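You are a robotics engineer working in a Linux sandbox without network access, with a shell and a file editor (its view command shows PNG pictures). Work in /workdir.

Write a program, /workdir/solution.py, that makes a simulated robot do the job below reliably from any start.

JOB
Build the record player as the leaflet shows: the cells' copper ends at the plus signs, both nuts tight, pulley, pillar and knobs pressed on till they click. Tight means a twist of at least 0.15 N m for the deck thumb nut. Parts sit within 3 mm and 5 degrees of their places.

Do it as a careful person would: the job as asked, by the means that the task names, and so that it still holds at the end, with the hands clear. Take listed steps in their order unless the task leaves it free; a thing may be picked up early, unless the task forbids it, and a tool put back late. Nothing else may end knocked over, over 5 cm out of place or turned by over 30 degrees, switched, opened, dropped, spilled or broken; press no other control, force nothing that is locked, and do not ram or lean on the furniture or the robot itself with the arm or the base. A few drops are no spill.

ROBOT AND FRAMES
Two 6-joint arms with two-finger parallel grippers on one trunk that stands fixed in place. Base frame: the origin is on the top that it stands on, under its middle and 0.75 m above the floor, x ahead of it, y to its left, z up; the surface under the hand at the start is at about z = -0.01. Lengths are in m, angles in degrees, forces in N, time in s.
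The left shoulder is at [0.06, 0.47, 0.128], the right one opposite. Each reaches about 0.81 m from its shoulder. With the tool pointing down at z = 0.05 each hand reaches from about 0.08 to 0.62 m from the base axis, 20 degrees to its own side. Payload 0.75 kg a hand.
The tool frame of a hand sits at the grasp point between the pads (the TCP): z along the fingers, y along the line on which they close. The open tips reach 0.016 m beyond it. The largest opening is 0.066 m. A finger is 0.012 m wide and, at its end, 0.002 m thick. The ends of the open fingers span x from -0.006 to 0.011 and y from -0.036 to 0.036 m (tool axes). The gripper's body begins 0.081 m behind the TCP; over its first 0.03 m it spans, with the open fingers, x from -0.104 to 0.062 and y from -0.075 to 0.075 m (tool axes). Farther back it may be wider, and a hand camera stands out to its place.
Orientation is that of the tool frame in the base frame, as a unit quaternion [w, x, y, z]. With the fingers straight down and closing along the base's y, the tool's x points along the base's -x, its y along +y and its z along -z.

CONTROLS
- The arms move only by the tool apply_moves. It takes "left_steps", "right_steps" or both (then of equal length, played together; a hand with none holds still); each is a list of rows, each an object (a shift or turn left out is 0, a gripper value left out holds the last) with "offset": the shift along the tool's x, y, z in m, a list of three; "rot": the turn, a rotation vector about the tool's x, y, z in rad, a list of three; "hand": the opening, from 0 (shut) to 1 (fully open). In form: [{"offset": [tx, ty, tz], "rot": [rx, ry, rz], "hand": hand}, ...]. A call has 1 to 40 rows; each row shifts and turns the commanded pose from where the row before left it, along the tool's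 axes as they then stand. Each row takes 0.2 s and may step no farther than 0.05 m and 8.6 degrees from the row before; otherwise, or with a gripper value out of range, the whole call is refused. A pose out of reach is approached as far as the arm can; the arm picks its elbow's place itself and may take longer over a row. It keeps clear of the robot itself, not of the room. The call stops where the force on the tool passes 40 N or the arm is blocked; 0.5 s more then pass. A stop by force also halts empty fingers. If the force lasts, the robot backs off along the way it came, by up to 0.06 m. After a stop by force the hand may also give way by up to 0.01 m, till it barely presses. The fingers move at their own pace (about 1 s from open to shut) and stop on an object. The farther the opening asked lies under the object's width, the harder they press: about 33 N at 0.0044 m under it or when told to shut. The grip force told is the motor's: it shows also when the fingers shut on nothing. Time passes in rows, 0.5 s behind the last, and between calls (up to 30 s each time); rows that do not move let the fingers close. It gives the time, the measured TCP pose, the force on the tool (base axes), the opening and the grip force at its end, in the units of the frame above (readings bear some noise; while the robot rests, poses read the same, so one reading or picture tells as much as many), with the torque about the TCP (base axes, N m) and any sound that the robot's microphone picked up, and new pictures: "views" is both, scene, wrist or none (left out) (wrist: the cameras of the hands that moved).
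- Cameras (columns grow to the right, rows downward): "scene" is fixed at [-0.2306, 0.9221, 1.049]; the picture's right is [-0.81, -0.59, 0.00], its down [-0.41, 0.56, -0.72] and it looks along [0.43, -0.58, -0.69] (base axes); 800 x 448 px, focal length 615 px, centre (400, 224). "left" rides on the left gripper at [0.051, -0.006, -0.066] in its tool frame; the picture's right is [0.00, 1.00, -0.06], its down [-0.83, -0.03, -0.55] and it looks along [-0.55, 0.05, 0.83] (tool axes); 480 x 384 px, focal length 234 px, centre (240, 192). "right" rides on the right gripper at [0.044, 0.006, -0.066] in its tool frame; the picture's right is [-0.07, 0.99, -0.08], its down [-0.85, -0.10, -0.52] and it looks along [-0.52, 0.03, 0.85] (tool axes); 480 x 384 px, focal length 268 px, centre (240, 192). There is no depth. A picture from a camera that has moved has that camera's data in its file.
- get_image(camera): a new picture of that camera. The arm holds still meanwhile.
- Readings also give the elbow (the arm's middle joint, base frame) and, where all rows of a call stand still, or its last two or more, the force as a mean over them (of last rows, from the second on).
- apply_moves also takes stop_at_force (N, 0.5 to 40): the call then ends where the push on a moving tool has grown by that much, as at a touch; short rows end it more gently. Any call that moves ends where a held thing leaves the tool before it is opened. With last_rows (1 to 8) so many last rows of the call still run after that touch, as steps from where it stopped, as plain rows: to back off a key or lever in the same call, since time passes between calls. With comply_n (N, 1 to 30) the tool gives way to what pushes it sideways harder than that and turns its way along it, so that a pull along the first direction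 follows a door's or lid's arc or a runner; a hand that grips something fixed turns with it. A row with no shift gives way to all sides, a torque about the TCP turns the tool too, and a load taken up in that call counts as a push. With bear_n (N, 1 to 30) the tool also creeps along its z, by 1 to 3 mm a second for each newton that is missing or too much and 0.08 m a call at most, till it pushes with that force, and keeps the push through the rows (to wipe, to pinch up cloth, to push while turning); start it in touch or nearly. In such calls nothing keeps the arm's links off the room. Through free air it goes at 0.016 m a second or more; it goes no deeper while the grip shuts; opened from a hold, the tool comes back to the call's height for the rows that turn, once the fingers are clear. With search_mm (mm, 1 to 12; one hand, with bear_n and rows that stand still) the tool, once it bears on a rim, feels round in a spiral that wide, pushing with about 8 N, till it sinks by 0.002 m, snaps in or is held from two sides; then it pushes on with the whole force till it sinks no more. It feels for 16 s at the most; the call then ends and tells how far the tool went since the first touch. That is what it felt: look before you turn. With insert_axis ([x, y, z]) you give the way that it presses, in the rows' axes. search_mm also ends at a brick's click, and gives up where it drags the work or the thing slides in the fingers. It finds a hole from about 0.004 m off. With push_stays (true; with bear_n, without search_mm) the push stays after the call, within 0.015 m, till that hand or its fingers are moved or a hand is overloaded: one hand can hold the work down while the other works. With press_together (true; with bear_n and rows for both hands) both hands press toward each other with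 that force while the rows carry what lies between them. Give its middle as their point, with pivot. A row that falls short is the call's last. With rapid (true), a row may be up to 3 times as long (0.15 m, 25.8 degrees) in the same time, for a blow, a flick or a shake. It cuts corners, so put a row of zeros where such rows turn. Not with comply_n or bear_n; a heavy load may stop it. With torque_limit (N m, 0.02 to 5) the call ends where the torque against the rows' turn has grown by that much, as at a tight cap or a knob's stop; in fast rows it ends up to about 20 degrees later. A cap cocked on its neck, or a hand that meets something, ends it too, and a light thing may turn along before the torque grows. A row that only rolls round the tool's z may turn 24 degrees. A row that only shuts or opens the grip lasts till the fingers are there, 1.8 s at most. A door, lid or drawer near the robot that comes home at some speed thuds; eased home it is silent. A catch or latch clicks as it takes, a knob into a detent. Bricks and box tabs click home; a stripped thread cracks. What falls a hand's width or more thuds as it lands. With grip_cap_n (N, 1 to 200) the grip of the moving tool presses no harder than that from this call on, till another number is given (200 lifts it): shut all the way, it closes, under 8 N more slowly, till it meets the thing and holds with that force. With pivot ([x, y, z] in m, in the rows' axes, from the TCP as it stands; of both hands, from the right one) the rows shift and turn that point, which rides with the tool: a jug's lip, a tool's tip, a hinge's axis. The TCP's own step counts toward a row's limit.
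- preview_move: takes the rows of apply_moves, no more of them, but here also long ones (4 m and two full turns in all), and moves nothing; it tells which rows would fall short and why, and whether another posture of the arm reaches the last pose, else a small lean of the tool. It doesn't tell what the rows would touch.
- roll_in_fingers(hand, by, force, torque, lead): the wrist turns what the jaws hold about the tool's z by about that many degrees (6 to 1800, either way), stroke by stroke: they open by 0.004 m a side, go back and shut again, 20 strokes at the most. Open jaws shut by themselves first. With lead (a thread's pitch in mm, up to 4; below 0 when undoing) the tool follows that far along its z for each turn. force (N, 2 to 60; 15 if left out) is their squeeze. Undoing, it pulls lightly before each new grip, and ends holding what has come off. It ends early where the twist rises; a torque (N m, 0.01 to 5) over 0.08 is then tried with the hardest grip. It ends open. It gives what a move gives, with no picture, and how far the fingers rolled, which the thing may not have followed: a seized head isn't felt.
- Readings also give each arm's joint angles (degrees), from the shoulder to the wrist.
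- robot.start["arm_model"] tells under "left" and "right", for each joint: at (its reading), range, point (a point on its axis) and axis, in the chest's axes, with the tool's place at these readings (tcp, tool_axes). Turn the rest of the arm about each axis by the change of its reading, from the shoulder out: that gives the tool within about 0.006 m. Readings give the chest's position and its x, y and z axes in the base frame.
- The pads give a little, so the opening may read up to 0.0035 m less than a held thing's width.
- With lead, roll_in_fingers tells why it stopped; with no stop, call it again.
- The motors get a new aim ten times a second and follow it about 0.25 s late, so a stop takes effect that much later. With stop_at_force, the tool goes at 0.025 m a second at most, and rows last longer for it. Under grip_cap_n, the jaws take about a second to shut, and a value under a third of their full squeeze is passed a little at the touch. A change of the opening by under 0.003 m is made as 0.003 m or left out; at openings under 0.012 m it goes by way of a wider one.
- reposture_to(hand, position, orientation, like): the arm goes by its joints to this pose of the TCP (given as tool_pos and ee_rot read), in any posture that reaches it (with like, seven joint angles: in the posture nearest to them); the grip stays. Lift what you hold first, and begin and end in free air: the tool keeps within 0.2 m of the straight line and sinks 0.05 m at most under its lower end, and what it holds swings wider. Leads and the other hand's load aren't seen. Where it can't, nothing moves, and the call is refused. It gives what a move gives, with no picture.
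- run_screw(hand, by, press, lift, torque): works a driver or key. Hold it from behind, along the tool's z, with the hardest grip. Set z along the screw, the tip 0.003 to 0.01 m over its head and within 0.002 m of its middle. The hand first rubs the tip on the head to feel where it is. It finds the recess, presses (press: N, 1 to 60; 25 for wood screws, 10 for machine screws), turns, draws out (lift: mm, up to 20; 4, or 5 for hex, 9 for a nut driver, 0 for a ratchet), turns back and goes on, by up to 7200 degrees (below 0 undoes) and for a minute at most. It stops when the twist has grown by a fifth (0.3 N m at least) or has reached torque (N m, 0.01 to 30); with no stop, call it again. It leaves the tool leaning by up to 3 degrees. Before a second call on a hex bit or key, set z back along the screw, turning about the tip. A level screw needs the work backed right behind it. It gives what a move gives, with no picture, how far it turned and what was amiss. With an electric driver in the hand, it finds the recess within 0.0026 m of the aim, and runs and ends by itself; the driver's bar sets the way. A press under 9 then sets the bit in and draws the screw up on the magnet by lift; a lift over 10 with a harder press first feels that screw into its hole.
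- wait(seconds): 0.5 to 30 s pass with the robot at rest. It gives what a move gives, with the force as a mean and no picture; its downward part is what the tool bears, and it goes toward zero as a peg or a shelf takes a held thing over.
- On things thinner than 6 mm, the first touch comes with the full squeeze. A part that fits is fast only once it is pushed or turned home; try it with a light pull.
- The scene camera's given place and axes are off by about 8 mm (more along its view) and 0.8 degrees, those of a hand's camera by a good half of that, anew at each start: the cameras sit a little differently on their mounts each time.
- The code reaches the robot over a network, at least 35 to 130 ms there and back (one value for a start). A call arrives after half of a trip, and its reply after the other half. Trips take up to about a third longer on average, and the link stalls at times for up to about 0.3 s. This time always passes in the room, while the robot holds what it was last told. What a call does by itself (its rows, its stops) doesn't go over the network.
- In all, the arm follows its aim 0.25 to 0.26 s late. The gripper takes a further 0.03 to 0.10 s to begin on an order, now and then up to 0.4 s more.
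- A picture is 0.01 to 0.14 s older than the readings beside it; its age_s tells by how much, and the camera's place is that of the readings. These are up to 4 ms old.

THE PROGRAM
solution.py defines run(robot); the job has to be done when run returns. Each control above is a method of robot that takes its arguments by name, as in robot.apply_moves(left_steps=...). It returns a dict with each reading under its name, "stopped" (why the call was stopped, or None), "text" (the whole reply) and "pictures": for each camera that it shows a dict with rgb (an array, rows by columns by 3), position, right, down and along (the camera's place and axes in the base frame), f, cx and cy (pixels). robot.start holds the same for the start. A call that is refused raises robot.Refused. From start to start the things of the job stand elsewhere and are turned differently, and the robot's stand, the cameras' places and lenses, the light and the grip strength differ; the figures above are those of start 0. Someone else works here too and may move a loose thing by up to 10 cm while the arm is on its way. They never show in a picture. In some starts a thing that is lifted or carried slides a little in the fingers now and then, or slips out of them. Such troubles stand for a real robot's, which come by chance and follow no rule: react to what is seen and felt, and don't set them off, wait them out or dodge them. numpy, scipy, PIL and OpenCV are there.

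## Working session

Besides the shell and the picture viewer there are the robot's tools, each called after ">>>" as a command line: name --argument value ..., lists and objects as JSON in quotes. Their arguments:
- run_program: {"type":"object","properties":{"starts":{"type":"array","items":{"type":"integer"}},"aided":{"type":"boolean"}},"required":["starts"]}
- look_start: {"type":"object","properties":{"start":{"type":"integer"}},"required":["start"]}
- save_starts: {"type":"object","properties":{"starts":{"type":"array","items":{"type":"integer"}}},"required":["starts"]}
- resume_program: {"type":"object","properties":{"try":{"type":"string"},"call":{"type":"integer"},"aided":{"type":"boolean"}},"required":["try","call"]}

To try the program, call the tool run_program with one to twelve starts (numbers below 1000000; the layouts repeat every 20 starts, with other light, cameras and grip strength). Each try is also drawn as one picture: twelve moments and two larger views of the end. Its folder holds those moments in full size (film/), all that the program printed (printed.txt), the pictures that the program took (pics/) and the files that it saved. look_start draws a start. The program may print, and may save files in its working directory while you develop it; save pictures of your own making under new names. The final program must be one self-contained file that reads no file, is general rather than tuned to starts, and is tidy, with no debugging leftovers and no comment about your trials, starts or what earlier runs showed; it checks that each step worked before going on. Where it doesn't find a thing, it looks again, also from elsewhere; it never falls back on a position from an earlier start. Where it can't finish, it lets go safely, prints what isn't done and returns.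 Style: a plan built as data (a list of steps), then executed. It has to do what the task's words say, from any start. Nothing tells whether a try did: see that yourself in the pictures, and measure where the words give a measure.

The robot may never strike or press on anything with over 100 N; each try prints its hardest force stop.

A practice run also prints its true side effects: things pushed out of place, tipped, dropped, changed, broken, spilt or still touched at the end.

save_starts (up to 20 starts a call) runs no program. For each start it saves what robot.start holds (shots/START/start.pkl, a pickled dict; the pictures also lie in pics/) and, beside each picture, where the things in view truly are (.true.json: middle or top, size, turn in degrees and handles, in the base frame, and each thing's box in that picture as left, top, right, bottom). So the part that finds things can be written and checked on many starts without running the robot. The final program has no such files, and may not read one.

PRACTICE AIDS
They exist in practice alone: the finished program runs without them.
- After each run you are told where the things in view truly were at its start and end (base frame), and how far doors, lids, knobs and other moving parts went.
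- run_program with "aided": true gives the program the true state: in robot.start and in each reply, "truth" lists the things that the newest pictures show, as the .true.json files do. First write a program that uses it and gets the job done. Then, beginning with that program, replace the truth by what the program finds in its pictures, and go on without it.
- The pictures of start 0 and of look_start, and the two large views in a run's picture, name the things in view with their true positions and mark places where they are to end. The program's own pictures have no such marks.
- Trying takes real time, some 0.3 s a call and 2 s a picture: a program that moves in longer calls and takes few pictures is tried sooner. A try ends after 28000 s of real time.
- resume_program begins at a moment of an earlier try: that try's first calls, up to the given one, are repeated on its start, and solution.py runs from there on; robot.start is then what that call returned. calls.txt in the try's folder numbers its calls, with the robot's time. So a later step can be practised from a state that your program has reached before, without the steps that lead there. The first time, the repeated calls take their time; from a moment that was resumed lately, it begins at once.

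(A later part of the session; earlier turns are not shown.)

```bash
cd /workdir && cat src/40_arm.py src/70_handle.py
```

```text
# ---------------------------------------------------------------------------
# The arms: kinematics, sag and friction, and moves
# ---------------------------------------------------------------------------

UPPER_ARM, UPPER_BEND, FOREARM, WRIST_TO_TCP = 0.30586, 0.19596, 0.3, 0.19977
LONGEST_REACH = 0.6035
JOINT_LOW = np.radians([-170, -100, 19, -120, 12, -171])
JOINT_HIGH = np.radians([170, 67, 160, 120, 123, 171])
STIFFNESS = np.array([70.0, 360, 340, 70, 70, 10])          # N m / rad
FRICTION = np.radians([0.24, 0.2, 0.3, 0.06, 0.07, 0.3])    # the lag of each unloaded joint
FRICTION_PER_LOAD = np.radians([0, 0.06, 0.06, 0, 0, 0])
WIGGLE = 0.65 * DEG         # a roll that makes the motors take up steps too small to be followed alone
TOUCH, FIRM = 7.0, 32.0     # pushes as read (N), of which the joints' friction takes about 3
FULL_OPENING = 0.066
FINGERTIP = 15.9 * MM       # along the tool's z
PAD_MIDDLE, PAD_HALF = 3.7 * MM, 5.1 * MM       # along the tool's x
DOWN = np.diag([-1.0, 1, -1])


def about(axis, angles):
    """Rotations about a coordinate axis, for an array of angles."""
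    i, j = (axis + 1) % 3, (axis + 2) % 3
    out = np.zeros(np.shape(angles) + (3, 3))
    out[..., axis, axis] = 1
    out[..., i, i] = out[..., j, j] = np.cos(angles)
    out[..., j, i] = np.sin(angles)
    out[..., i, j] = -out[..., j, i]
    return out


def leaning(yaw, lean=0.0):
    """Tool axes with the fingers down, the camera looking along yaw and the tips swung that way by lean."""
    return about(2, yaw) @ about(1, -np.asarray(lean)) @ DOWN


class Chain:
    """The nominal kinematics of one arm; joints and poses may come in batches."""

    def __init__(self, shoulder):
        self.shoulder = np.array(shoulder, float)

    def links(self, joints):
        """A point on each joint's axis, the axes, and the tool's pose."""
        q = np.moveaxis(joints, -1, 0)
        waist = about(2, q[0])
        elbow = self.shoulder + UPPER_ARM * (waist @ about(1, q[1] + UPPER_BEND))[..., 2]
        forearm = waist @ about(1, q[1] + q[2]) @ about(2, q[3])
        wrist = elbow + FOREARM * forearm[..., 2]
        tool = np.zeros(q.shape[1:] + (4, 4)) + np.eye(4)
        tool[..., :3, :3] = forearm @ about(1, q[4]) @ about(2, q[5])
        tool[..., :3, 3] = wrist + WRIST_TO_TCP * tool[..., :3, 2]
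        shoulder = self.shoulder + 0 * elbow
        axes = waist[..., 2], waist[..., 1], waist[..., 1], forearm[..., 2], forearm[..., 1], tool[..., :3, 2]
        return np.stack([shoulder, shoulder, elbow, wrist, wrist, wrist], -2), np.stack(axes, -2), tool

    def tool(self, joints):
        return self.links(joints)[2]

    def jacobian(self, joints):
        points, axes, tool = self.links(joints)
        return np.c_[np.cross(axes, tool[:3, 3] - points), axes].T

    def gravity(self, joints, load=0.0):
        """The torque of the arm's own weight and of a load (kg) on each joint."""
        points, axes, tool = self.links(joints)
        shoulder, _, elbow, wrist = points[:4]
        torque = np.zeros(6)
        for kilos, centre, carried_by in ((0.8, shoulder + 0.68 * (elbow - shoulder), 2),
                                          (0.74, elbow + 0.63 * (wrist - elbow), 3),
                                          (0.8, wrist + tool[:3, :3] @ (-0.012, 0, 0.085), 5), (load, tool[:3, 3], 5)):
            torque[:carried_by] += dot(np.cross(centre - points, -9.81 * kilos * EZ), axes)[:carried_by]
        return torque

    def joints(self, tool):
        """Joint angles for a tool pose; out of reach, the elbow comes out straighter than its limit."""
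        x, y, z = np.moveaxis(tool[..., :3, 3] - WRIST_TO_TCP * tool[..., :3, 2] - self.shoulder, -1, 0)
        cosine = (x * x + y * y + z * z - UPPER_ARM ** 2 - FOREARM ** 2) / (2 * UPPER_ARM * FOREARM)
        bend = np.arccos(np.clip(cosine, -1, 1))
        lift = np.arctan2(np.hypot(x, y), z) - np.arctan2(FOREARM * np.sin(bend), UPPER_ARM + FOREARM * np.cos(bend))
        waist = np.arctan2(y, x)
        rest = np.swapaxes(about(2, waist) @ about(1, lift + bend), -1, -2) @ tool[..., :3, :3]
        return np.stack([waist, lift - UPPER_BEND, bend + UPPER_BEND,
                         np.arctan2(rest[..., 1, 2], rest[..., 0, 2]), np.arccos(np.clip(rest[..., 2, 2], -1, 1)),
                         np.arctan2(rest[..., 2, 1], -rest[..., 2, 0])], -1)


class Trouble(Exception):
    """A step did not go as planned; it may be tried again."""


class Arm:
    """One arm. Joint angles are the motors' readings; poses are true ones, as far as the arm is calibrated."""

    def __init__(self, robot, name):
        self.robot, self.name = robot, name
        model = robot.start["arm_model"][name]
        self.chain = Chain(np.add(model["point"][1], (0, 0, robot.start["chest position"][2])))
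        self.side = np.sign(self.chain.shoulder[1])
        self.zero_error = np.zeros(6)       # true joint angles minus their readings
        self.stand_error = self.wrist_error = np.eye(4)
        self.lag = np.zeros((2, 6))         # what the friction model misses, going down and going up
        self.held = self.hold = self.grip = None    # the part in the fingers, by what, and its pose in the tool frame
        self.clicks = 0
        self.read(robot.start)
        self.aim, self.sure_of_aim = self.joints - self.sag(self.joints), False
        shot = robot.start["pictures"][name]
        axes = Rotation.from_matrix(np.transpose([shot["right"], shot["down"], shot["along"]])).as_matrix()
        self.mount = inverse(self.tool) @ pose(shot["position"], axes)      # the camera in the tool frame

    def read(self, reply):
        """Take in a reply; the finely given tool place sharpens the rounded joint angles."""
        value = {key[len(self.name) + 1:]: item for key, item in reply.items() if key.startswith(self.name + "_")}
        self.posture = value["joint angles"]
        rough = np.radians(np.delete(self.posture, 2)) * np.where((1, 0, 0, 1, 0, 1), -self.side, 1)
        tool = self.chain.tool(rough)
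        rows = np.vstack([self.chain.jacobian(rough)[:3] / (0.08 * MM), np.eye(6) / (0.03 * DEG)])
        miss = np.r_[(value["tool_pos"] - tool[:3, 3]) / (0.08 * MM), np.zeros(6)]
        self.joints = rough + np.linalg.lstsq(rows, miss, rcond=None)[0]
        self.force = np.array(value.get("mean force", value["ft_force"]), float)
        self.torque = np.array(value["ft_torque"], float)
        self.opening, self.squeeze = value["grip_width"], value["grip_force"]

    @property
    def tool(self):
        return self.tool_at(self.joints)

    def tool_at(self, joints):
        return self.stand_error @ self.chain.tool(joints + self.zero_error) @ self.wrist_error

    def joints_for(self, tool):
        return self.chain.joints(inverse(self.stand_error) @ tool @ inverse(self.wrist_error)) - self.zero_error

    def reaches(self, tool):
        joints = self.joints_for(tool)
        return ((joints > JOINT_LOW) & (joints < JOINT_HIGH)).all(-1)

    def sag(self, joints):
        return self.chain.gravity(joints, self.held.kind.kilos if self.held else 0.0) / STIFFNESS

    def friction(self, joints):
        return FRICTION + FRICTION_PER_LOAD * abs(self.chain.gravity(joints))

    def lead(self, joints, way):
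        """How far the aim must lie from these joint angles for each joint to arrive going that way."""
        return way * self.friction(joints) + abs(way) * np.where(way > 0, self.lag[1], self.lag[0]) - self.sag(joints)

    def send(self, aims, opening=None, rest=0, **options):
        """Lead the motors' aim through these joint angles, one row each unless a step is too long for that."""
        rows, poses, widest = [], [self.chain.tool(self.aim)], (24 if "rapid" in options else 8) * DEG
        for aim in aims:
            step = to_twist(inverse(poses[-1]) @ self.chain.tool(aim))
            count = int(max(norm(step[:3]) / 0.045, norm(step[3:]) / widest, abs(aim - self.aim).max() / 0.5)) + 1
            poses += list(self.chain.tool(np.linspace(self.aim, aim, count + 1)[1:]))
            self.aim = np.array(aim)
        for before, after in zip(poses, poses[1:]):
            step = to_twist(inverse(before) @ after)
            rows.append({"offset": step[:3].tolist(), "rot": step[3:].tolist()})
        rows += [{} for _ in range(max(rest, not rows))]
        if opening is not None:
            rows[0]["hand"] = float(np.clip(opening / FULL_OPENING, 0, 1))
        for first in range(0, len(rows), 40):
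            reply = self.robot.apply_moves(**{self.name + "_steps": rows[first:first + 40]}, **options)
            self.read(reply)
            self.clicks += any(line.startswith("heard") and ("snap" in line or "click" in line)
                               for line in reply["text"].splitlines())
            if reply["stopped"] or "out of reach" in reply["text"]:
                self.aim, self.sure_of_aim = self.joints - self.sag(self.joints), False
                raise Trouble(f"the {self.name} arm was stopped: {reply['stopped'] or 'out of reach'}")

    def confirm_aim(self):
        """Rows are relative, so after a stop the aim is set anew; the hand must be in free air."""
        if not self.sure_of_aim:
            tool = self.chain.tool(self.aim)
            quaternion = np.roll(Rotation.from_matrix(tool[:3, :3]).as_quat(), 1)
            self.read(self.robot.reposture_to(hand=self.name, position=tool[:3, 3].tolist(),
                                              orientation=quaternion.tolist(), like=list(self.posture)))
            self.sure_of_aim = True

    def aims_along(self, path):
        """Aims that lie ahead of these joint angles by the sag and the friction; and each joint's last run."""
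        aims, before, run = [], self.joints, np.zeros(6)
        slack = 0.7 * self.friction(before)
        idle = np.clip(self.aim - before + self.sag(before), -slack, slack)
        for joints in path:
            step = (joints - before) * (abs(joints - before) > 0.025 * DEG)
            run, before = np.where(step * run < 0, 0, run) + step, before + step
            aims.append(joints + self.lead(joints, np.sign(run)) + idle * (run == 0))
        return np.array(aims), run

    def follow(self, path, **options):
        """Move through free air along joint angles, and learn from where the arm comes to rest."""
        aims, run = self.aims_along(path)
        self.send(aims, **options)
        miss = np.clip(path[-1] - self.joints, -0.5 * DEG, 0.5 * DEG)
        self.lag[(run > 0).astype(int), range(6)] += 0.4 * miss * (abs(run) > 0.3 * DEG)
        self.lag = np.clip(self.lag, -0.6 * DEG, 0.6 * DEG)

    def nudge(self, aims, force):
        """Three small steps of the aim, with a force to push with on top."""
        push = force @ self.chain.jacobian(self.joints + self.zero_error)[:3] / STIFFNESS
        self.send(aims + push + np.outer((WIGGLE, -WIGGLE, 0), np.eye(6)[5]))

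    def creep(self, tool, force=np.zeros(3)):
        """Make for a pose close by, which something may bar."""
        goal = np.clip(self.joints_for(tool), JOINT_LOW, JOINT_HIGH)
        self.nudge(self.aims_along(self.joints + np.outer((0.4, 0.8, 1.0), goal - self.joints))[0], force)

    def settle(self, tool, tolerance):
        """Creep through free air till the tool is at the pose."""
        beyond = np.zeros(3)
        for _ in range(6):
            self.creep(shifted(tool, beyond))
            miss = (tool - self.tool)[:3, 3]
            if norm(miss / tolerance) < 1:
                break
            beyond += 0.5 * miss

    def advance(self, goal, way, limit=TOUCH):
        """Creep that way, yielding to the sides, till the goal is passed, the push reaches the limit or it clicks.

        Returns the distance that is left.
        """
        push, left, heard, stalled = 0.0, (goal - self.tool)[:3, 3] @ way, self.clicks, False
        while left > 0 and self.clicks == heard:
            if stalled:
                more = np.clip(0.8 * (limit + self.force @ way), 2.5, 7)
                self.nudge(self.aim, more * way)
                push += more
            else:
                push = max(push - 3, 0)
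                self.creep(pose(self.tool[:3, 3] + 2.5 * MM * way, goal[:3, :3]), push * way)
            before, left = left, (goal - self.tool)[:3, 3] @ way
            stalled = before - left < 0.8 * MM
            if stalled and (-self.force @ way > limit or push > 1.5 * limit):
                break
        return left

    def go(self, stations, pace=1.0, **options):
        """Move through joint angles at an even pace, easing in and out."""
        corners = [self.joints] + list(stations)
        fine = np.vstack([np.linspace(a, b, 12) for a, b in zip(corners, corners[1:])])
        tools = self.chain.tool(fine)
        turns = Rotation.from_matrix(np.swapaxes(tools[:-1, :3, :3], 1, 2) @ tools[1:, :3, :3]).magnitude()
        shifts = np.diff(tools[:, :3, 3], axis=0) * (1, 1, 2)
        length = np.r_[0, np.cumsum(np.maximum(norm(shifts) / 0.04, turns / (7 * DEG)) + 1e-9)] / pace
        speed = np.r_[0.4, np.ones(int(length[-1])), 0.6, 0.25, 0.08] if length[-1] > 0.1 else np.array([0.7, 0.3])
        marks = np.cumsum(speed) / speed.sum() * length[-1]
        self.follow(np.transpose([np.interp(marks, length, column) for column in fine.T]), **options)

    def slide(self, tool, **options):
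        """Move in a straight line to a tool pose."""
        step = to_twist(inverse(self.tool) @ tool)
        shares = np.linspace(0, 1, 2 + int(norm(step[:3]) / 0.01))[1:]
        stations = [self.joints_for(self.tool @ from_twist(share * step)) for share in shares]
        self.go(np.clip(stations, JOINT_LOW, JOINT_HIGH), **options)

    def fingers(self, opening):
        self.send([], opening=opening, rest=2)

    def shut_on(self, width, squeeze=200):
        """Shut the fingers; tells whether they hold something of this width."""
        self.send([], opening=0.0, rest=2, grip_cap_n=squeeze)
        if self.opening > width:
            self.send([], rest=3)
        return -4.5 * MM < self.opening - width < 2 * MM

    def picture(self):
        shot = self.robot.get_image(camera=self.name)["pictures"][self.name]
        return HandView(self, shot)


class HandView(View):
    """A hand camera's picture, with the arm's readings at that moment."""

    def __init__(self, arm, shot):
        super().__init__(shot["rgb"], shot["f"], (shot["cx"], shot["cy"]), arm.mount)
        self.arm, self.joints, self.opening = arm, arm.joints, arm.opening
        self.place()

    def place(self):
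        """Apply the arm's present calibration, and mask the fingers."""
        self.pose = self.arm.mount
        self.free = np.ones_like(self.free)
        for side, beam in itertools.product((1, -1), FINGER_BEAMS):
            corners = np.array([(x, side * (self.opening / 2 / MM + y), z)
                                for z, *edges, thick in beam for x in edges for y in (0, thick)]) * MM
            cv2.fillConvexPoly(self.free, cv2.convexHull(np.rint(self.project(corners)).astype(np.int32)), 0)
        self.free = cv2.erode(self.free, np.ones((5, 5)), borderValue=0)
        self.tool = self.arm.tool_at(self.joints)
        self.pose = self.tool @ self.arm.mount


# Cross-sections of a finger's beams and bridge: z, from x, to x, thickness (mm, tool axes).
FINGER_BEAMS = (((15.9, -1.5, 8.8, 0.9), (-5.3, -4.9, 4.7, 8), (-35, -9.6, 0, 16.5), (-62, -15, -5, 19)),
                ((15.9, -1.5, 8.8, 0.9), (-5.3, 4.7, 14.1, 7.5), (-38, 13.5, 22.5, 17.5)),
                ((-38, 13.5, 22.5, 17.5), (-47, 20, 31, 20), (-60, 20, 31, 20)),
                ((-55, -14, 30, 20), (-70, -14, 24, 20)))
# ---------------------------------------------------------------------------
# Looking for parts, taking them up and setting them down
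# ---------------------------------------------------------------------------

# Hand poses about an arm's own shoulder: bearing toward the middle, radius, height, roll and lean.
PARKED = (-5, 0.23, 0.24, 0, 0)
SURVEY = ((40, 0.36, 0.22, 0, 10), (62, 0.47, 0.19, -50, 10), (68, 0.44, 0.19, 10, -10), (80, 0.35, 0.21, 25, -10),
          (85, 0.26, 0.19, -80, -5), (72, 0.22, 0.21, -5, -15), (52, 0.31, 0.19, 110, -5), (35, 0.21, 0.21, 0, -12),
          (22, 0.30, 0.19, -110, -5), (5, 0.23, 0.20, 30, -5), (0, 0.36, 0.21, -15, -5), (5, 0.48, 0.19, 75, -5),
          (12, 0.48, 0.19, -10, -5), (26, 0.40, 0.20, 0, -10), (42, 0.44, 0.20, -110, -10),
          (55, 0.42, 0.20, 115, -10), (50, 0.52, 0.16, 5, 5), (52, 0.36, 0.16, -25, 25))


def posture(arm, bearing, radius, height, roll, lean):
    yaw = -arm.side * bearing * DEG
    place = np.r_[arm.chain.shoulder[:2] + radius * np.array([np.cos(yaw), np.sin(yaw)]), height]
    return arm.chain.joints(pose(place, leaning(yaw - arm.side * roll * DEG, lean * DEG)))


class Handler:
    """Both arms and the scene; one arm works at a time."""

    def __init__(self, robot):
        self.arms = [Arm(robot, name) for name in HANDS]
        self.scene = None
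        for arm in self.arms:
            arm.confirm_aim()

    def survey(self):
        """Pictures of the whole workplace, from well above it."""
        views = []
        for arm in self.arms:
            self.park(arm)
        for arm in self.arms:
            for station in SURVEY:
                arm.go([posture(arm, *station)], opening=FULL_OPENING, rest=1)
                views.append(arm.picture())
            self.park(arm)
        return views

    def park(self, arm):
        goal = posture(arm, *PARKED)
        if abs(goal - arm.joints).max() > 3 * DEG:
            arm.go(way_to(self.scene, arm, goal) if self.scene else [goal])

    def travel(self, arm, tool, **options):
        for other in self.arms:
            if other is not arm:
                self.park(other)
        arm.go(way_to(self.scene, arm, nearest_reach(arm, tool)), rest=1, **options)
        arm.confirm_aim()

    def look_at(self, point, standoff, count):
        """Pictures of a point from several sides, by the arm that is better placed."""
        options = [(viewpoints(self.scene, arm, point, standoff, count), arm) for arm in self.arms if not arm.held]
        chosen, arm = min(options, key=lambda option: sum(cost - 50 for cost, _ in option[0])
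                          + 4 * norm(option[1].tool[:3, 3] - point))
        views = []
        for _, tool in chosen:
            self.travel(arm, tool, opening=FULL_OPENING)
            views.append(arm.picture())
        if not views:
            raise Trouble("no hand camera gets near enough")
        return views

    def inspect(self, part):
        """Measure how a loose part lies; if it is not there any more, look for it."""
        size = norm(np.ptp(part.shape.edges[:, :3], axis=0))
        for _ in range(3):
            if self.scene.measure(part, self.look_at(part.middle, min(0.055 + 0.4 * size, 0.15), 2)):
                return
            self.seek(part)
        raise Trouble(f"the {part.kind.name} cannot be made out")

    def seek(self, part):
        """Find a part again: first round its last place, then everywhere."""
        scene, last = self.scene, part.middle
        last[2] = scene.ground(last)
        views = self.look_at(last, 0.17, 4)
        if not scene.find_again(part, views, last, 0.16) and not scene.find_again(part, views + self.survey()):
            raise Trouble(f"the {part.kind.name} is lost")

    def pick(self, arm, part, hold, grip):
        scene, width = self.scene, hold.width * self.scene.unit
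        self.travel(arm, shifted(part.pose @ grip, HOVER * EZ), opening=width + PLAY)
        view, others = arm.picture(), scene.around(part.middle, part)
        trust = trusting(part.pose, (2 * MM, 2 * MM, 0.3 * MM), np.radians([0.3, 0.3, 2]))
        fit = fit_shape(part.shape, [view], part.pose, trust, (7, 5, 3, 2), others)
        if fit.support < 0.4:
            raise Trouble(f"the {part.kind.name} has been moved")
        part.pose = fit.pose
        arm.slide(shifted(part.pose @ grip, 10 * MM * EZ), pace=0.4)
        arm.creep(shifted(part.pose @ grip, 4 * MM * EZ))
        arm.settle(part.pose @ grip, np.multiply((1.8, 1.8, 1.2), MM))
        if not arm.shut_on(width):
            arm.fingers(width + PLAY)
            raise Trouble(f"the fingers missed the {part.kind.name}")
        arm.held, arm.hold, arm.grip = part, hold, inverse(arm.tool) @ part.pose
        arm.grip[1, 3] -= apply(arm.grip, np.multiply(hold.middle, scene.unit))[1]

    def check_grip(self, arm, view):
        """Measure how the part sits in the fingers, where it may have slid down."""
        part, down = arm.held, -view.tool[2, :3]
        if arm.opening < arm.hold.width * self.scene.unit - 4.5 * MM:
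            raise Trouble(f"the {part.kind.name} has slipped out")
        trust = trusting(arm.grip, np.multiply((1, 0.2, 2), MM), np.radians([0.5, 1, 0.5]))
        fits = [fit_shape(part.shape, [view.seen_from(view.tool)], shifted(arm.grip, slid * MM * down), trust,
                          (5, 4, 3, 2)) for slid in (0, 2, 4, 6, 8)]
        arm.grip = max(fits, key=lambda fit: fit.support - 8 * norm(fit.pose[:3, 3] - arm.grip[:3, 3])).pose

    def best_turn(self, arm, poses, leave, easy_lean=25 * DEG):
        """Of these poses for the held part, and all their turns if it is round, the one that suits the arm best."""
        part = arm.held
        poses = np.array([where @ pose(rotation=spin) for where in poses
                          for spin in about(2, SPINS if part.kind.is_round else SPINS[:1])])
        costs = tool_costs(self.scene, arm, poses @ inverse(arm.grip), arm.opening + PLAY,
                           [other for other in self.scene.parts if other is not part], leave, easy_lean)
        if not np.isfinite(costs.min()):
            raise Trouble(f"the hand cannot bring the {part.kind.name} there")
        return poses[costs.argmin()]

    def let_go(self, arm, leave=0.02 * EZ):
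        """Take the strain off the part, open the fingers and draw back."""
        arm.held.pose = arm.tool @ arm.grip
        arm.held = None
        arm.creep(arm.tool)
        arm.fingers(arm.hold.width * self.scene.unit + PLAY)
        arm.slide(shifted(arm.tool, leave), pace=0.4)

    def put_down(self, arm, where):
        where = self.best_turn(arm, [where], 0.012 * EZ)
        self.travel(arm, shifted(where @ inverse(arm.grip), HOVER * EZ))
        self.check_grip(arm, arm.picture())
        arm.slide(shifted(where @ inverse(arm.grip), 4 * MM * EZ), pace=0.4)
        arm.advance(shifted(where @ inverse(arm.grip), -5 * MM * EZ), -EZ)
        self.let_go(arm)
```

```bash
cd /workdir && cat src/58_scene.py src/60_plan.py; cat dev/harness.py dev/log.py
```

```text
# ---------------------------------------------------------------------------
# The scene: what is known of the workplace
# ---------------------------------------------------------------------------

CROSS = np.c_[SQUARE, np.zeros(4)]
LEAST_SCORE = 0.27


def find_plate(kind, views, height, top, half, scales):
    """The case, deck or board by its outline, which lies at this height and `top` above its origin; and its scale."""
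    found = []
    for (outline, scale), yaw in itertools.product(rectangles(views, height, half, scales, 2), (0, np.pi)):
        where = outline @ pose(-top * scale * MM * EZ, turn(yaw * EZ))
        near = nearest_views(views, apply(where, kind.build(Shape(scale)).edges[::10, :3]), 12)
        for reaches in ((10, 6), (5, 3), (3, 2)):
            fit = fit_shape(kind.build(Shape(scale)), near, where, trusting(where, 0.01, (0.01, 0.01, 0.05)), reaches,
                            slack=0.5 * MM)
            where, scale = fit.pose, scale * (1 + np.clip(fit.stretch, -0.03, 0.03) * (len(scales) > 1))
        found.append((fit.support, where, scale))
    support, where, scale = max(found, key=lambda option: option[0])
    if support < 0.33:
        raise Trouble(f"the {kind.name} was not found")
    return Thing(kind, kind.build(Shape(scale)), where), scale


def find_leaflet(points, case):
    """The leaflet's easel as a box behind the plane that holds most of the points above the case's height."""
    points = points[(points[:, 2] > case.pose[2, 3] + 0.07) & (norm(points - case.middle) < 0.5)]
    if len(points) < 50:
        raise Trouble("the leaflet was not found")
    a, b, c = points[np.random.default_rng(0).integers(len(points), size=(3, 400))]
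    normals = unit(np.cross(b - a, c - a))
    on_plane = (abs(points @ normals.T - dot(normals, a)) < 4 * MM) & (norm(normals) > 0.5)
    points = points[on_plane[:, on_plane.sum(0).argmax()]]
    normal = np.linalg.svd(points - points.mean(0), full_matrices=False)[2][2]
    normal *= np.sign(normal @ (case.middle - points[0]))
    across = unit(np.cross(EZ, normal))
    where = pose(points.mean(0), np.transpose([across, np.cross(normal, across), normal]))
    low, high = np.percentile(apply(inverse(where), points)[:, 0] / MM, (1, 99)) + (-40, 40)
    return Thing(None, Shape().solid(((low + high) / 2, 50, -100), ((high - low) / 2, 300, 100)), where)


def robot_body(arms):
    shape = Shape().solid((0, 0, 50), (52, 52, 60), is_round=True).solid((-15, 0, 400), (40, 40, 400), is_round=True)
    for x, y, _ in (arm.chain.shoulder / MM for arm in arms):
        shape.solid((x - 48, y, 5), (150, 102, 13)).solid((x, y, 120), (68, 68, 120), is_round=True)
    return Thing(None, shape, np.eye(4))


class Scene:
    """Built from a survey of the workplace, which also calibrates the arms."""

    def __init__(self, arms, views):
        calibration = Calibration(arms, views)
        calibration.on_features()
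        self.case, scale = find_plate(CASE, views, 0.05, RIM, (137, 97), (0.92, 0.96, 1.0, 1.04))
        foot = self.case.pose[2, 3]
        self.deck = find_plate(DECK, views, foot + 12 * MM, 0, (140, 100), (scale,))[0]
        self.board = find_plate(BOARD, views, foot, 0, BOARD_HALF, (scale,))[0]
        plates = self.case, self.deck, self.board
        for reach in (5, 3, 2, 2):
            scale *= 1 + calibration.on_things(plates, reach)
            for plate in plates:
                plate.shape = plate.kind.build(Shape(scale))
        self.unit = scale * MM
        self.shapes = {kind: kind.build(Shape(scale, max(2.0, kind.mark[3] / 20))) for kind in KINDS}
        self.table = self.board.pose[2, 3] - BOARD_THICKNESS * self.unit
        self.fixtures = [self.board, find_leaflet(calibration.points(), self.case), robot_body(arms)]
        self.parts = [self.case, self.deck]
        points = (GRID + self.ground(GRID)[..., None] * EZ)[::3, ::3].reshape(-1, 3)
        self.palette = Palette(views, points[abs(points[:, 2] - self.board.pose[2, 3]) < MM], points)
        self.clutter = abs(level_edges(views, self.ground(GRID)))

    def ground(self, points):
        """The height of what lies under these points."""
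        height = np.full(np.shape(points)[:-1], self.table)
        for thing, half, top in ((self.board, BOARD_HALF, 0), (self.case, (132, 92), FLOOR), (self.deck, (140, 100), 0)):
            inside = (abs(apply(inverse(thing.pose), points)[..., :2]) < np.multiply(half, self.unit)).all(-1)
            height = np.where(inside, np.maximum(height, thing.pose[2, 3] + top * self.unit), height)
        return height

    def around(self, point, *apart_from):
        """The things that may hide something at this point."""
        return [part for part in self.parts if part not in apart_from and part.distance(point[None])[0] < 0.05]

    def candidates(self, kind, views, allowed, count):
        """Scored poses at which the views may show a part of this kind."""
        found = []
        for place in likely_places(kind, self.unit / MM, views, self.palette, self.ground(GRID), allowed, count):
            others = [other for other in self.around(place) if other.kind in (CASE, DECK)]
            clear = [view for view in views if not any(other.hides([place], view.pose[:3, 3])[0] for other in others)]
            near = nearest_views(clear, place + CROSS * kind.mark[3] * MM, 5)
            if near:
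                floors = self.ground(place + CROSS * 8 * MM)
                found.append(recognise(kind, self.shapes[kind], near, self.palette, place, floors, others))
        return found

    def discover(self, wanted, views, near=(0, 0, 0), within=np.inf):
        """Add to the parts those of the wanted kinds that the views show; returns them."""
        points = GRID + (self.ground(GRID)[..., None] + 10 * MM) * EZ
        allowed = norm((GRID - near)[..., :2]) < within
        for thing in self.fixtures + self.parts:
            allowed &= thing.distance(points) > 0
        options = [(score, Thing(kind, self.shapes[kind], where)) for kind in dict.fromkeys(wanted) for score, where in
                   self.candidates(kind, views, allowed, 2 + 2 * sum(other.paint == kind.paint for other in wanted))]
        wanted, found = list(wanted), []
        for score, thing in sorted(options, key=lambda option: -option[0]):
            skin = apply(thing.pose, thing.shape.skin[:, :3])
            apart = all(np.mean(part.distance(skin) < -1.5 * MM) < 0.08 and part.distance(thing.middle[None])[0] > 0
                        for part in self.parts if {part.kind, thing.kind} != {PILLAR, STAND})
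            if score > LEAST_SCORE and thing.kind in wanted and apart:
                wanted.remove(thing.kind)
                found.append(thing)
                self.parts.append(thing)
        return found

    def measure(self, part, views):
        """Refine the pose of a loose part from close views; tells whether it is still there."""
        if part.kind in (CASE, DECK):
            fit = fit_shape(part.shape, views, part.pose, trusting(part.pose, 3 * MM, 1 * DEG), (10, 7, 5, 3, 2),
                            slack=0.5 * MM)
            score, where = 0.7 * fit.support, fit.pose
        else:
            mark = apply(part.pose, np.multiply(part.kind.mark[:3], self.unit))
            score, where = recognise(part.kind, part.shape, views, self.palette, mark,
                                     self.ground(mark + CROSS * 8 * MM), self.around(part.middle, part))
        if score > LEAST_SCORE:
            part.pose = where
        return score > LEAST_SCORE

    def find_again(self, part, views, near=(0, 0, 0), within=np.inf):
        """Give a part that has moved its new pose; tells whether the views show it."""
        known = self.parts
        self.parts = [other for other in known if other is not part]
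        found = self.discover([part.kind], views, near, within)
        self.parts = known
        if found:
            part.pose = found[0].pose
        return bool(found)

    def clearance(self, tools, spheres, things):
        """The least gap between spheres that ride with each tool pose and the fixtures or these things."""
        centres = spheres[:, :3] @ np.swapaxes(tools[:, :3, :3], 1, 2) + tools[:, None, :3, 3]
        gap = centres[..., 2] - self.table
        for thing in self.fixtures + things:
            gap = np.minimum(gap, thing.distance(centres))
        return gap - spheres[:, 3]
# ---------------------------------------------------------------------------
# Planning grips, viewpoints and ways
# ---------------------------------------------------------------------------

PITCHES = np.radians(np.add.outer((-180, -90, 0, 90), (-37, -29, -21, -14, -8, -4, 0, 4, 8, 14, 21, 29, 37, 45))).ravel()
SPINS = np.radians(np.arange(0, 360, 10))
PLAY = 10 * MM          # how much wider than a part the fingers open
HOVER = 25 * MM
REGRIP_COST = 4.0


def hand_spheres(arm, opening):
    """Spheres that cover the hand with a margin: centre in the tool frame, and radius."""
    rows = [(0, 0, -125, 42), (0, 0, -165, 42), (0, 0, -200, 48), (45, 0, -100, 25), (-50, 0, -112, 28)]
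    rows += [(x, y, -122, 33) for x in (-65, -86) for y in (-12, 12)]
    rows += [(x, y, -93, 20) for x in (-13, 18) for y in range(-64, 65, 16)]
    rows += [(*apply(arm.mount, -8 * MM * EZ) / MM, 25)]
    for side, back in itertools.product((1, -1), (88, 74, 58, 44, 33, 24, 16, 10, 5, 0.6)):
        radius = min(0.9 + 0.307 * back, 20) / 2
        for x in np.linspace(-1.5 - 0.17 * back + radius, 8.8 + 0.28 * back - radius, 3):
            rows.append((x, side * (opening / 2 / MM + radius), FINGERTIP / MM - back, radius + 0.6 + 0.06 * back))
    return np.array(rows) * MM


def strain(arm, tools):
    """How awkward each tool pose is for the arm; infinite out of reach."""
    joints = np.degrees(arm.joints_for(tools))
    excess = (np.maximum(52 - joints[..., 2], 0) / 14, np.maximum(joints[..., 2] - 140, 0) / 15, joints[..., 3] / 70,
              np.maximum(40 - joints[..., 4], 0) / 15, np.maximum(abs(joints[..., 5]) - 90, 0) / 90)
    span = (tools[..., :3, 3] - WRIST_TO_TCP * tools[..., :3, 2] - arm.chain.shoulder)[..., :2]
    to_trunk = -arm.chain.shoulder[:2]
    past_trunk = norm(span * np.clip(span @ to_trunk / dot(span, span), 0, 1)[..., None] - to_trunk) > 0.09
    return np.where(arm.reaches(tools) & past_trunk, sum(term ** 2 for term in excess), np.inf)


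def grips_on(part):
    """Tool poses in the part's frame, by hold, pitch about the closing line and spin about the hold's axis."""
    grips = np.zeros((len(part.kind.holds), len(PITCHES), len(SPINS), 4, 4)) + np.eye(4)
    slant = abs(wrap(4 * PITCHES)) / 4
    for tools, hold in zip(grips, part.kind.holds):
        tools[..., :3, :3] = swing(EZ, hold.axis) @ leaning(SPINS, PITCHES[:, None])
        bites = (hold.bite * part.shape.unit - PAD_HALF * np.sin(slant)) / np.cos(slant)
        tools[..., :3, 3] = (np.multiply(hold.middle, part.shape.unit) - PAD_MIDDLE * tools[..., :3, 0]
                             - (FINGERTIP - bites)[:, None, None] * tools[..., :3, 2])
    return grips


def tool_costs(scene, arm, tools, opening, things, leave, easy_lean=25 * DEG):
    """The cost of each tool pose among these things; the arm must also reach it shifted by `leave`."""
    lean, roll = angle(tools[..., :3, 2], -EZ), np.arcsin(np.clip(tools[..., 2, 1], -1, 1))
    costs = (strain(arm, tools) + strain(arm, tools + pose(leave) - np.eye(4))) / 2
    costs += np.where(lean < 58 * DEG, (lean / easy_lean) ** 2 + (roll / (15 * DEG)) ** 2, np.inf)
    possible, spheres = np.isfinite(costs), hand_spheres(arm, opening)
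    gaps = scene.clearance(tools[possible], spheres, things)
    tight = np.maximum(1 - gaps / (0.6 * MM + 0.5 * spheres[:, 3]), 0).max(1)
    costs[possible] += np.where(tight > 1.5, np.inf, 3 * tight ** 3)
    return costs


def grip_costs(scene, arm, part, where, leave=0.012 * EZ, easy_lean=25 * DEG):
    """The cost of each grip on the part at this pose."""
    things = [other for other in scene.parts if other is not part] + [Thing(part.kind, part.shape, where)]
    return np.array([tool_costs(scene, arm, where @ grips, hold.width * scene.unit + PLAY, things, leave, easy_lean)
                     + hold.along_x * 30 * np.cos(SPINS) ** 2 + 3 * rank
                     for rank, (hold, grips) in enumerate(zip(part.kind.holds, grips_on(part)))])


def free_places(scene, part, count=3):
    """Bare, level places between the arms where the part may be set down."""
    radius = norm(part.shape.edges[:, :3] - part.shape.middle).max()
    ground = scene.ground(GRID)
    points, size = GRID + ground[..., None] * EZ, 2 * int((0.8 * radius + 6 * MM) / GRID_STEP) + 1
    room = np.min([thing.distance(points + 0.03 * EZ) for thing in scene.fixtures + scene.parts if thing is not part], 0)
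    uneven = ndimage.maximum_filter(ground, size) - ndimage.minimum_filter(ground, size)
    cost = (norm(GRID - (0.26, 0, 0)) / 0.15 + 4 * ndimage.maximum_filter(scene.clutter, size) + uneven / (2 * MM)
            + ndimage.maximum_filter(np.maximum(0.029 - room, 0), size + 4) / (4 * MM))
    inside_case = abs(ground - scene.case.pose[2, 3] - FLOOR * scene.unit) < 1e-6
    return [points[cell] for cell in peaks(np.exp(-cost) * ~inside_case, 0.06, count)]


def resting_poses(scene, part):
    """Poses in which the part may wait for a new grip."""
    poses = []
    for place, tilt in itertools.product(free_places(scene, part), [t for t in part.kind.tilts if t in (0, 90)]):
        for yaw in SPINS[:1] if part.kind.is_round and not tilt else SPINS[::4]:
            rotation = about(2, yaw) @ about(1, tilt * DEG)
            poses.append(resting(part.shape, rotation, place - rotation @ part.shape.middle * (1, 1, 0)))
    return poses


def route(scene, arms, part, seat_costs, must_rest):
    """The next leg of the part's cheapest way to its seat: arm, grip, and the pose to rest at (None for the seat).

    `seat_costs` holds the cost of each grip at the seat, for each arm.
    """
    def any_spin(costs):
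        return costs.min(-1, keepdims=True) if part.kind.is_round else costs

    here = np.array([grip_costs(scene, arm, part, part.pose) for arm in arms])
    options = [(here + any_spin(seat_costs) + 20 * must_rest, None)]
    if options[0][0].min() > REGRIP_COST + 1:
        poses = resting_poses(scene, part)
        there = any_spin(np.array([[grip_costs(scene, arm, part, where) for arm in arms] for where in poses]))
        flat = there.reshape(len(poses), -1)
        onward = (flat + any_spin(seat_costs).ravel()).min(1) + REGRIP_COST
        onward = np.minimum(onward, [((flat + costs).min(1) + onward).min() + REGRIP_COST for costs in flat])
        options += [(here + costs + rest, where) for costs, rest, where in zip(there, onward, poses)]
    costs, where = min(options, key=lambda option: option[0].min())
    if not np.isfinite(costs.min()):
        raise Trouble(f"there is no way to take the {part.kind.name} to its seat")
    index = np.unravel_index(costs.argmin(), costs.shape)
    return arms[index[0]], part.kind.holds[index[1]], grips_on(part)[index[1:]], where


def viewpoints(scene, arm, point, standoff, count):
    """Tool poses aimed at the point whose camera sees it from different sides."""
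    rotations = leaning(SPINS[::2], np.radians([-30, -15, 0, 15, 30, 45])[:, None]).reshape(-1, 3, 3)
    tools = np.array([pose(point - rotation @ (PAD_MIDDLE, 0, standoff), rotation) for rotation in rotations])
    eyes = (tools @ arm.mount)[:, :3, 3]
    cost = strain(arm, tools) + (angle(tools[:, :3, 2], -EZ) / (40 * DEG)) ** 2
    cost[scene.clearance(tools, hand_spheres(arm, FULL_OPENING), scene.parts).min(1) < 8 * MM] = np.inf
    cost += [5 * scene.case.hides([point], eye)[0] for eye in eyes]
    chosen, joints = [], arm.joints
    while len(chosen) < count and np.isfinite(cost).any():
        best = np.argmin(cost + 0.25 * abs(arm.joints_for(tools) - joints)[:, 5])
        chosen.append((cost[best], tools[best]))
        cost = cost + 4 * np.exp(-(angle(eyes - point, eyes[best] - point) / (28 * DEG)) ** 2)
        joints = arm.joints_for(tools[best])
    return chosen


def nearest_reach(arm, tool, reach=LONGEST_REACH):
    """Joint angles for the tool pose, drawn in toward the shoulder as far as the reach needs."""
    wrist = apply(tool, -WRIST_TO_TCP * EZ) - arm.chain.shoulder
    excess = norm(wrist[:2]) - np.sqrt(reach ** 2 - wrist[2] ** 2)
    if excess > 0 and (reach < LONGEST_REACH or not arm.reaches(tool)):
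        tool = shifted(tool, -excess * unit(wrist * (1, 1, 0)))
    return np.clip(arm.joints_for(tool), JOINT_LOW, JOINT_HIGH)


def climb(arm, joints, height, reach):
    """Stations from these joint angles straight up to a height, and there drawn in to a reach."""
    tool = arm.tool_at(joints)
    rise = max(height - tool[2, 3], 0)
    stations = [nearest_reach(arm, shifted(tool, step * EZ)) for step in np.linspace(0, rise, 2 + int(rise / 0.015))]
    return stations + [nearest_reach(arm, shifted(tool, rise * EZ), reach)]


def way_to(scene, arm, goal):
    """Stations that take the hand and its load up, across and down to these joint angles."""
    spheres = hand_spheres(arm, FULL_OPENING)
    if arm.held:
        points = apply(arm.grip, arm.held.shape.edges[::4, :3])
        spheres = np.vstack([spheres, np.c_[points, np.zeros(len(points))]])
    things = [part for part in scene.parts if part is not arm.held]
    lowest, options = min(arm.tool[2, 3], arm.tool_at(goal)[2, 3]), []
    for rise, reach in itertools.product((0, 0.025, 0.05, 0.075, 0.1, 0.13, 0.17), (LONGEST_REACH, 0.52, 0.44)):
        up, down = climb(arm, arm.joints, lowest + rise, reach), climb(arm, goal, lowest + rise, reach)[::-1]
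        across = up[-2:] + down[:2]
        tools = arm.tool_at(np.vstack([np.linspace(a, b, n) for a, b, n in zip(across, across[1:], (6, 40, 6))]))
        gap = scene.clearance(tools, spheres, things).min()
        options.append((gap - 0.02 * rise, up + down))
        if gap > 18 * MM:
            break
    gap, stations = max(options, key=lambda option: option[0])
    if gap < -4 * MM:
        raise Trouble(f"the {arm.name} hand has no free way")
    return stations
import pickle, time
np.set_printoptions(precision=2,suppress=True,linewidth=200)
def say(*a):
    with open('out.txt','a') as f: print(*a,file=f)
def restore(arms,d):
    sc=Scene.__new__(Scene); s=d['unit']/MM; sc.unit=d['unit']; K={k.name:k for k in KINDS+(CASE,DECK)}
    sc.shapes={k:k.build(Shape(s,max(2.0,k.mark[3]/20))) for k in KINDS}
    sc.parts=[Thing(K[n],sc.shapes.get(K[n]) or K[n].build(Shape(s)),p) for n,p in d['parts']]; sc.case,sc.deck=sc.parts[:2]
    sc.board=Thing(BOARD,BOARD.build(Shape(s)),d['board']); sc.table=sc.board.pose[2,3]-12*sc.unit
    L=Shape(); L.solids=d['leaf'][0]; sc.fixtures=[sc.board,Thing(None,L,d['leaf'][1]),robot_body(arms)]
    sc.palette=Palette.__new__(Palette); sc.palette.odds=d['odds'].astype(np.float32); sc.palette.grey={}
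    for a in arms: a.zero_error,a.stand_error,a.wrist_error,a.mount,sc.palette.grey[a]=d['arms'][a.name]
    sc.clutter=d.get('clutter')
    return sc
_send=Arm.send
def send(self,aims,*a,**k):
    q0,a0=self.joints,self.aim
    try: _send(self,aims,*a,**k)
    finally:
        with open('moves.pkl','ab') as f: pickle.dump((self.name,q0,a0,np.array(aims),self.joints,self.force,self.torque,self.opening,self.squeeze,k),f)
Arm.send=send
def keep(tag,view,**extra):
    with open('views.pkl','ab') as f: pickle.dump(dict(tag=tag,hand=view.arm.name,rgb=view.rgb,f=view.focal,pose=view.pose,tool=view.tool,free=view.free,opening=view.opening,**extra),f)
def dump(sc,arms):
    return dict(arms={a.name:(a.zero_error,a.stand_error,a.wrist_error,a.mount,sc.palette.grey[a]) for a in arms},clutter=sc.clutter.astype(np.float32),unit=sc.unit,board=sc.board.pose,leaf=(sc.fixtures[1].shape.solids,sc.fixtures[1].pose),parts=[(p.kind.name,p.pose) for p in sc.parts],odds=sc.palette.odds.astype(np.float16))
CTX=dict(ref=None,tag='',n=0,t=0,b=None)
def mm(v): return '['+' '.join('%.1f'%x for x in np.ravel(v)/MM)+']'
def nn(v): return '['+' '.join('%.1f'%x for x in np.ravel(v))+']'
class Tap:
    def __init__(s,r): s.r=r; s.start=r.start; s.Refused=r.Refused
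    def __getattr__(s,k):
        def f(**a):
            CTX['n']+=1; rep=getattr(s.r,k)(**a); CTX['t']=rep.get('t',CTX['t'])
            if rep.get('truth'): CTX['truth']=rep['truth']
            if k!='get_image':
                odd=[l for l in rep['text'].splitlines() if not l.startswith(('left_','right_','left joints','right joints','chest','t:','truth','{','Moved','Done','moved'))and l.strip()]
                for l in odd:
                    key=''.join(c for c in l if not c.isdigit())
                    if 'heard' in l.lower() or 'click' in l or rep['stopped'] or key not in CTX: say('   TEXT',l[:200]); CTX[key]=1
            return rep
        return f
def wrapm(cls,name,after=None,before=None):
    old=getattr(cls,name)
    def f(*a,**k):
        s=before(*a,**k) if before else None
        r=old(*a,**k)
        if after: after(s,r,*a,**k)
        return r
    setattr(cls,name,f)
def _pic(s,v,arm):
    b=CTX['b']; CTX['pic']=CTX.get('pic',-1)+1
    keep(CTX['tag'],v,joints=v.joints,held=arm.held and arm.held.kind.name,grip=arm.grip,truth=CTX.get('truth'),unit=b.scene and b.scene.unit,parts=b.scene and [(p.kind.name,p.pose) for p in b.scene.parts])
wrapm(Arm,'picture',_pic)
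def _nudge(s,r,arm,aims,force):
    if CTX['ref'] is not None: say('      c',mm(arm.tool[:3,3]-CTX['ref'][:3,3]),('+' if np.ndim(aims)==1 else '')+'%.0f'%norm(force),'%.0f'%arm.force[2])
wrapm(Arm,'nudge',_nudge)
def _b(self,arm,mouth,*a): CTX['ref']=mouth; say('  feel_in at',mm(arm.tool[:3,3]-mouth[:3,3]),'lean %.0f'%(angle(mouth[:3,2],-EZ)/DEG),'toolx',nn(mouth[:2,0]))
wrapm(Builder,'feel_in',lambda s,r,self,arm,mouth,*a:say('  IN at',mm(arm.tool[:3,3]-mouth[:3,3])),_b)
wrapm(Handler,'inspect',lambda s,r,self,part:say('  inspect',part.kind.name,'moved',mm(part.middle-s),'tilt %.0f'%(angle(part.pose[:3,2],EZ)/DEG),'pic',CTX['pic']),lambda self,part:part.middle)
wrapm(Handler,'pick',lambda s,r,self,arm,part,hold,grip:say('  picked',arm.name,'refit',mm(part.middle-s),'off',mm((arm.grip@grip)[:3,3]),'w %.1f/%.1f %.0fN'%(arm.opening/MM,hold.width*self.scene.unit/MM,arm.squeeze),'pic',CTX['pic']),lambda self,arm,part,*a:part.middle)
wrapm(Handler,'check_grip',lambda s,r,self,arm,view:say('  grip moved',mm(apply(arm.grip,np.multiply(arm.hold.middle,self.scene.unit))-apply(s,np.multiply(arm.hold.middle,self.scene.unit))),nn(rotvec(arm.grip[:3,:3]@s[:3,:3].T)/DEG),'pic',CTX['pic']),lambda self,arm,view:arm.grip)
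def _seat(self,step): return apply(self.base(step).pose,np.multiply(step.seat,self.scene.unit))
wrapm(Builder,'sight_base',lambda s,r,self,arm,step,view:say('  base moved',mm(_seat(self,step)-s)),lambda self,arm,step,view:_seat(self,step))
def which_start(robot):
    return next(n for n in range(20) if np.allclose(pickle.load(open(f'/workdir/shots/{n}/start.pkl','rb'))['left_tool_pos'],robot.start['left_tool_pos'],atol=3e-4))
def tell(b,name,arm=None):
    if arm: arm.picture()
    T=CTX.get('truth') or []; c=[t for t in T if 'case' in t['name']] or CTX.get('case'); CTX['case']=c
    for t in T:
        if t['name'].endswith({'knob':'cap','deck':'plate','idler':'wheel'}.get(name,name)) and c and norm(np.subtract(t['centre'],c[0]['centre']))<.16:
            M=inverse(pose(np.r_[c[0]['centre'][:2],c[0]['foot_top_z'][0]],turn(EZ*c[0]['yaw']*DEG)))
            say('  truth',t['name'],nn(apply(M,t['centre'])/b.scene.unit),'tilt',t['tilt'],'yaw',t['yaw'],{k:v for k,v in t.items() if k not in ('name','centre','size','yaw','tilt','foot_top_z','box')} or '')
```

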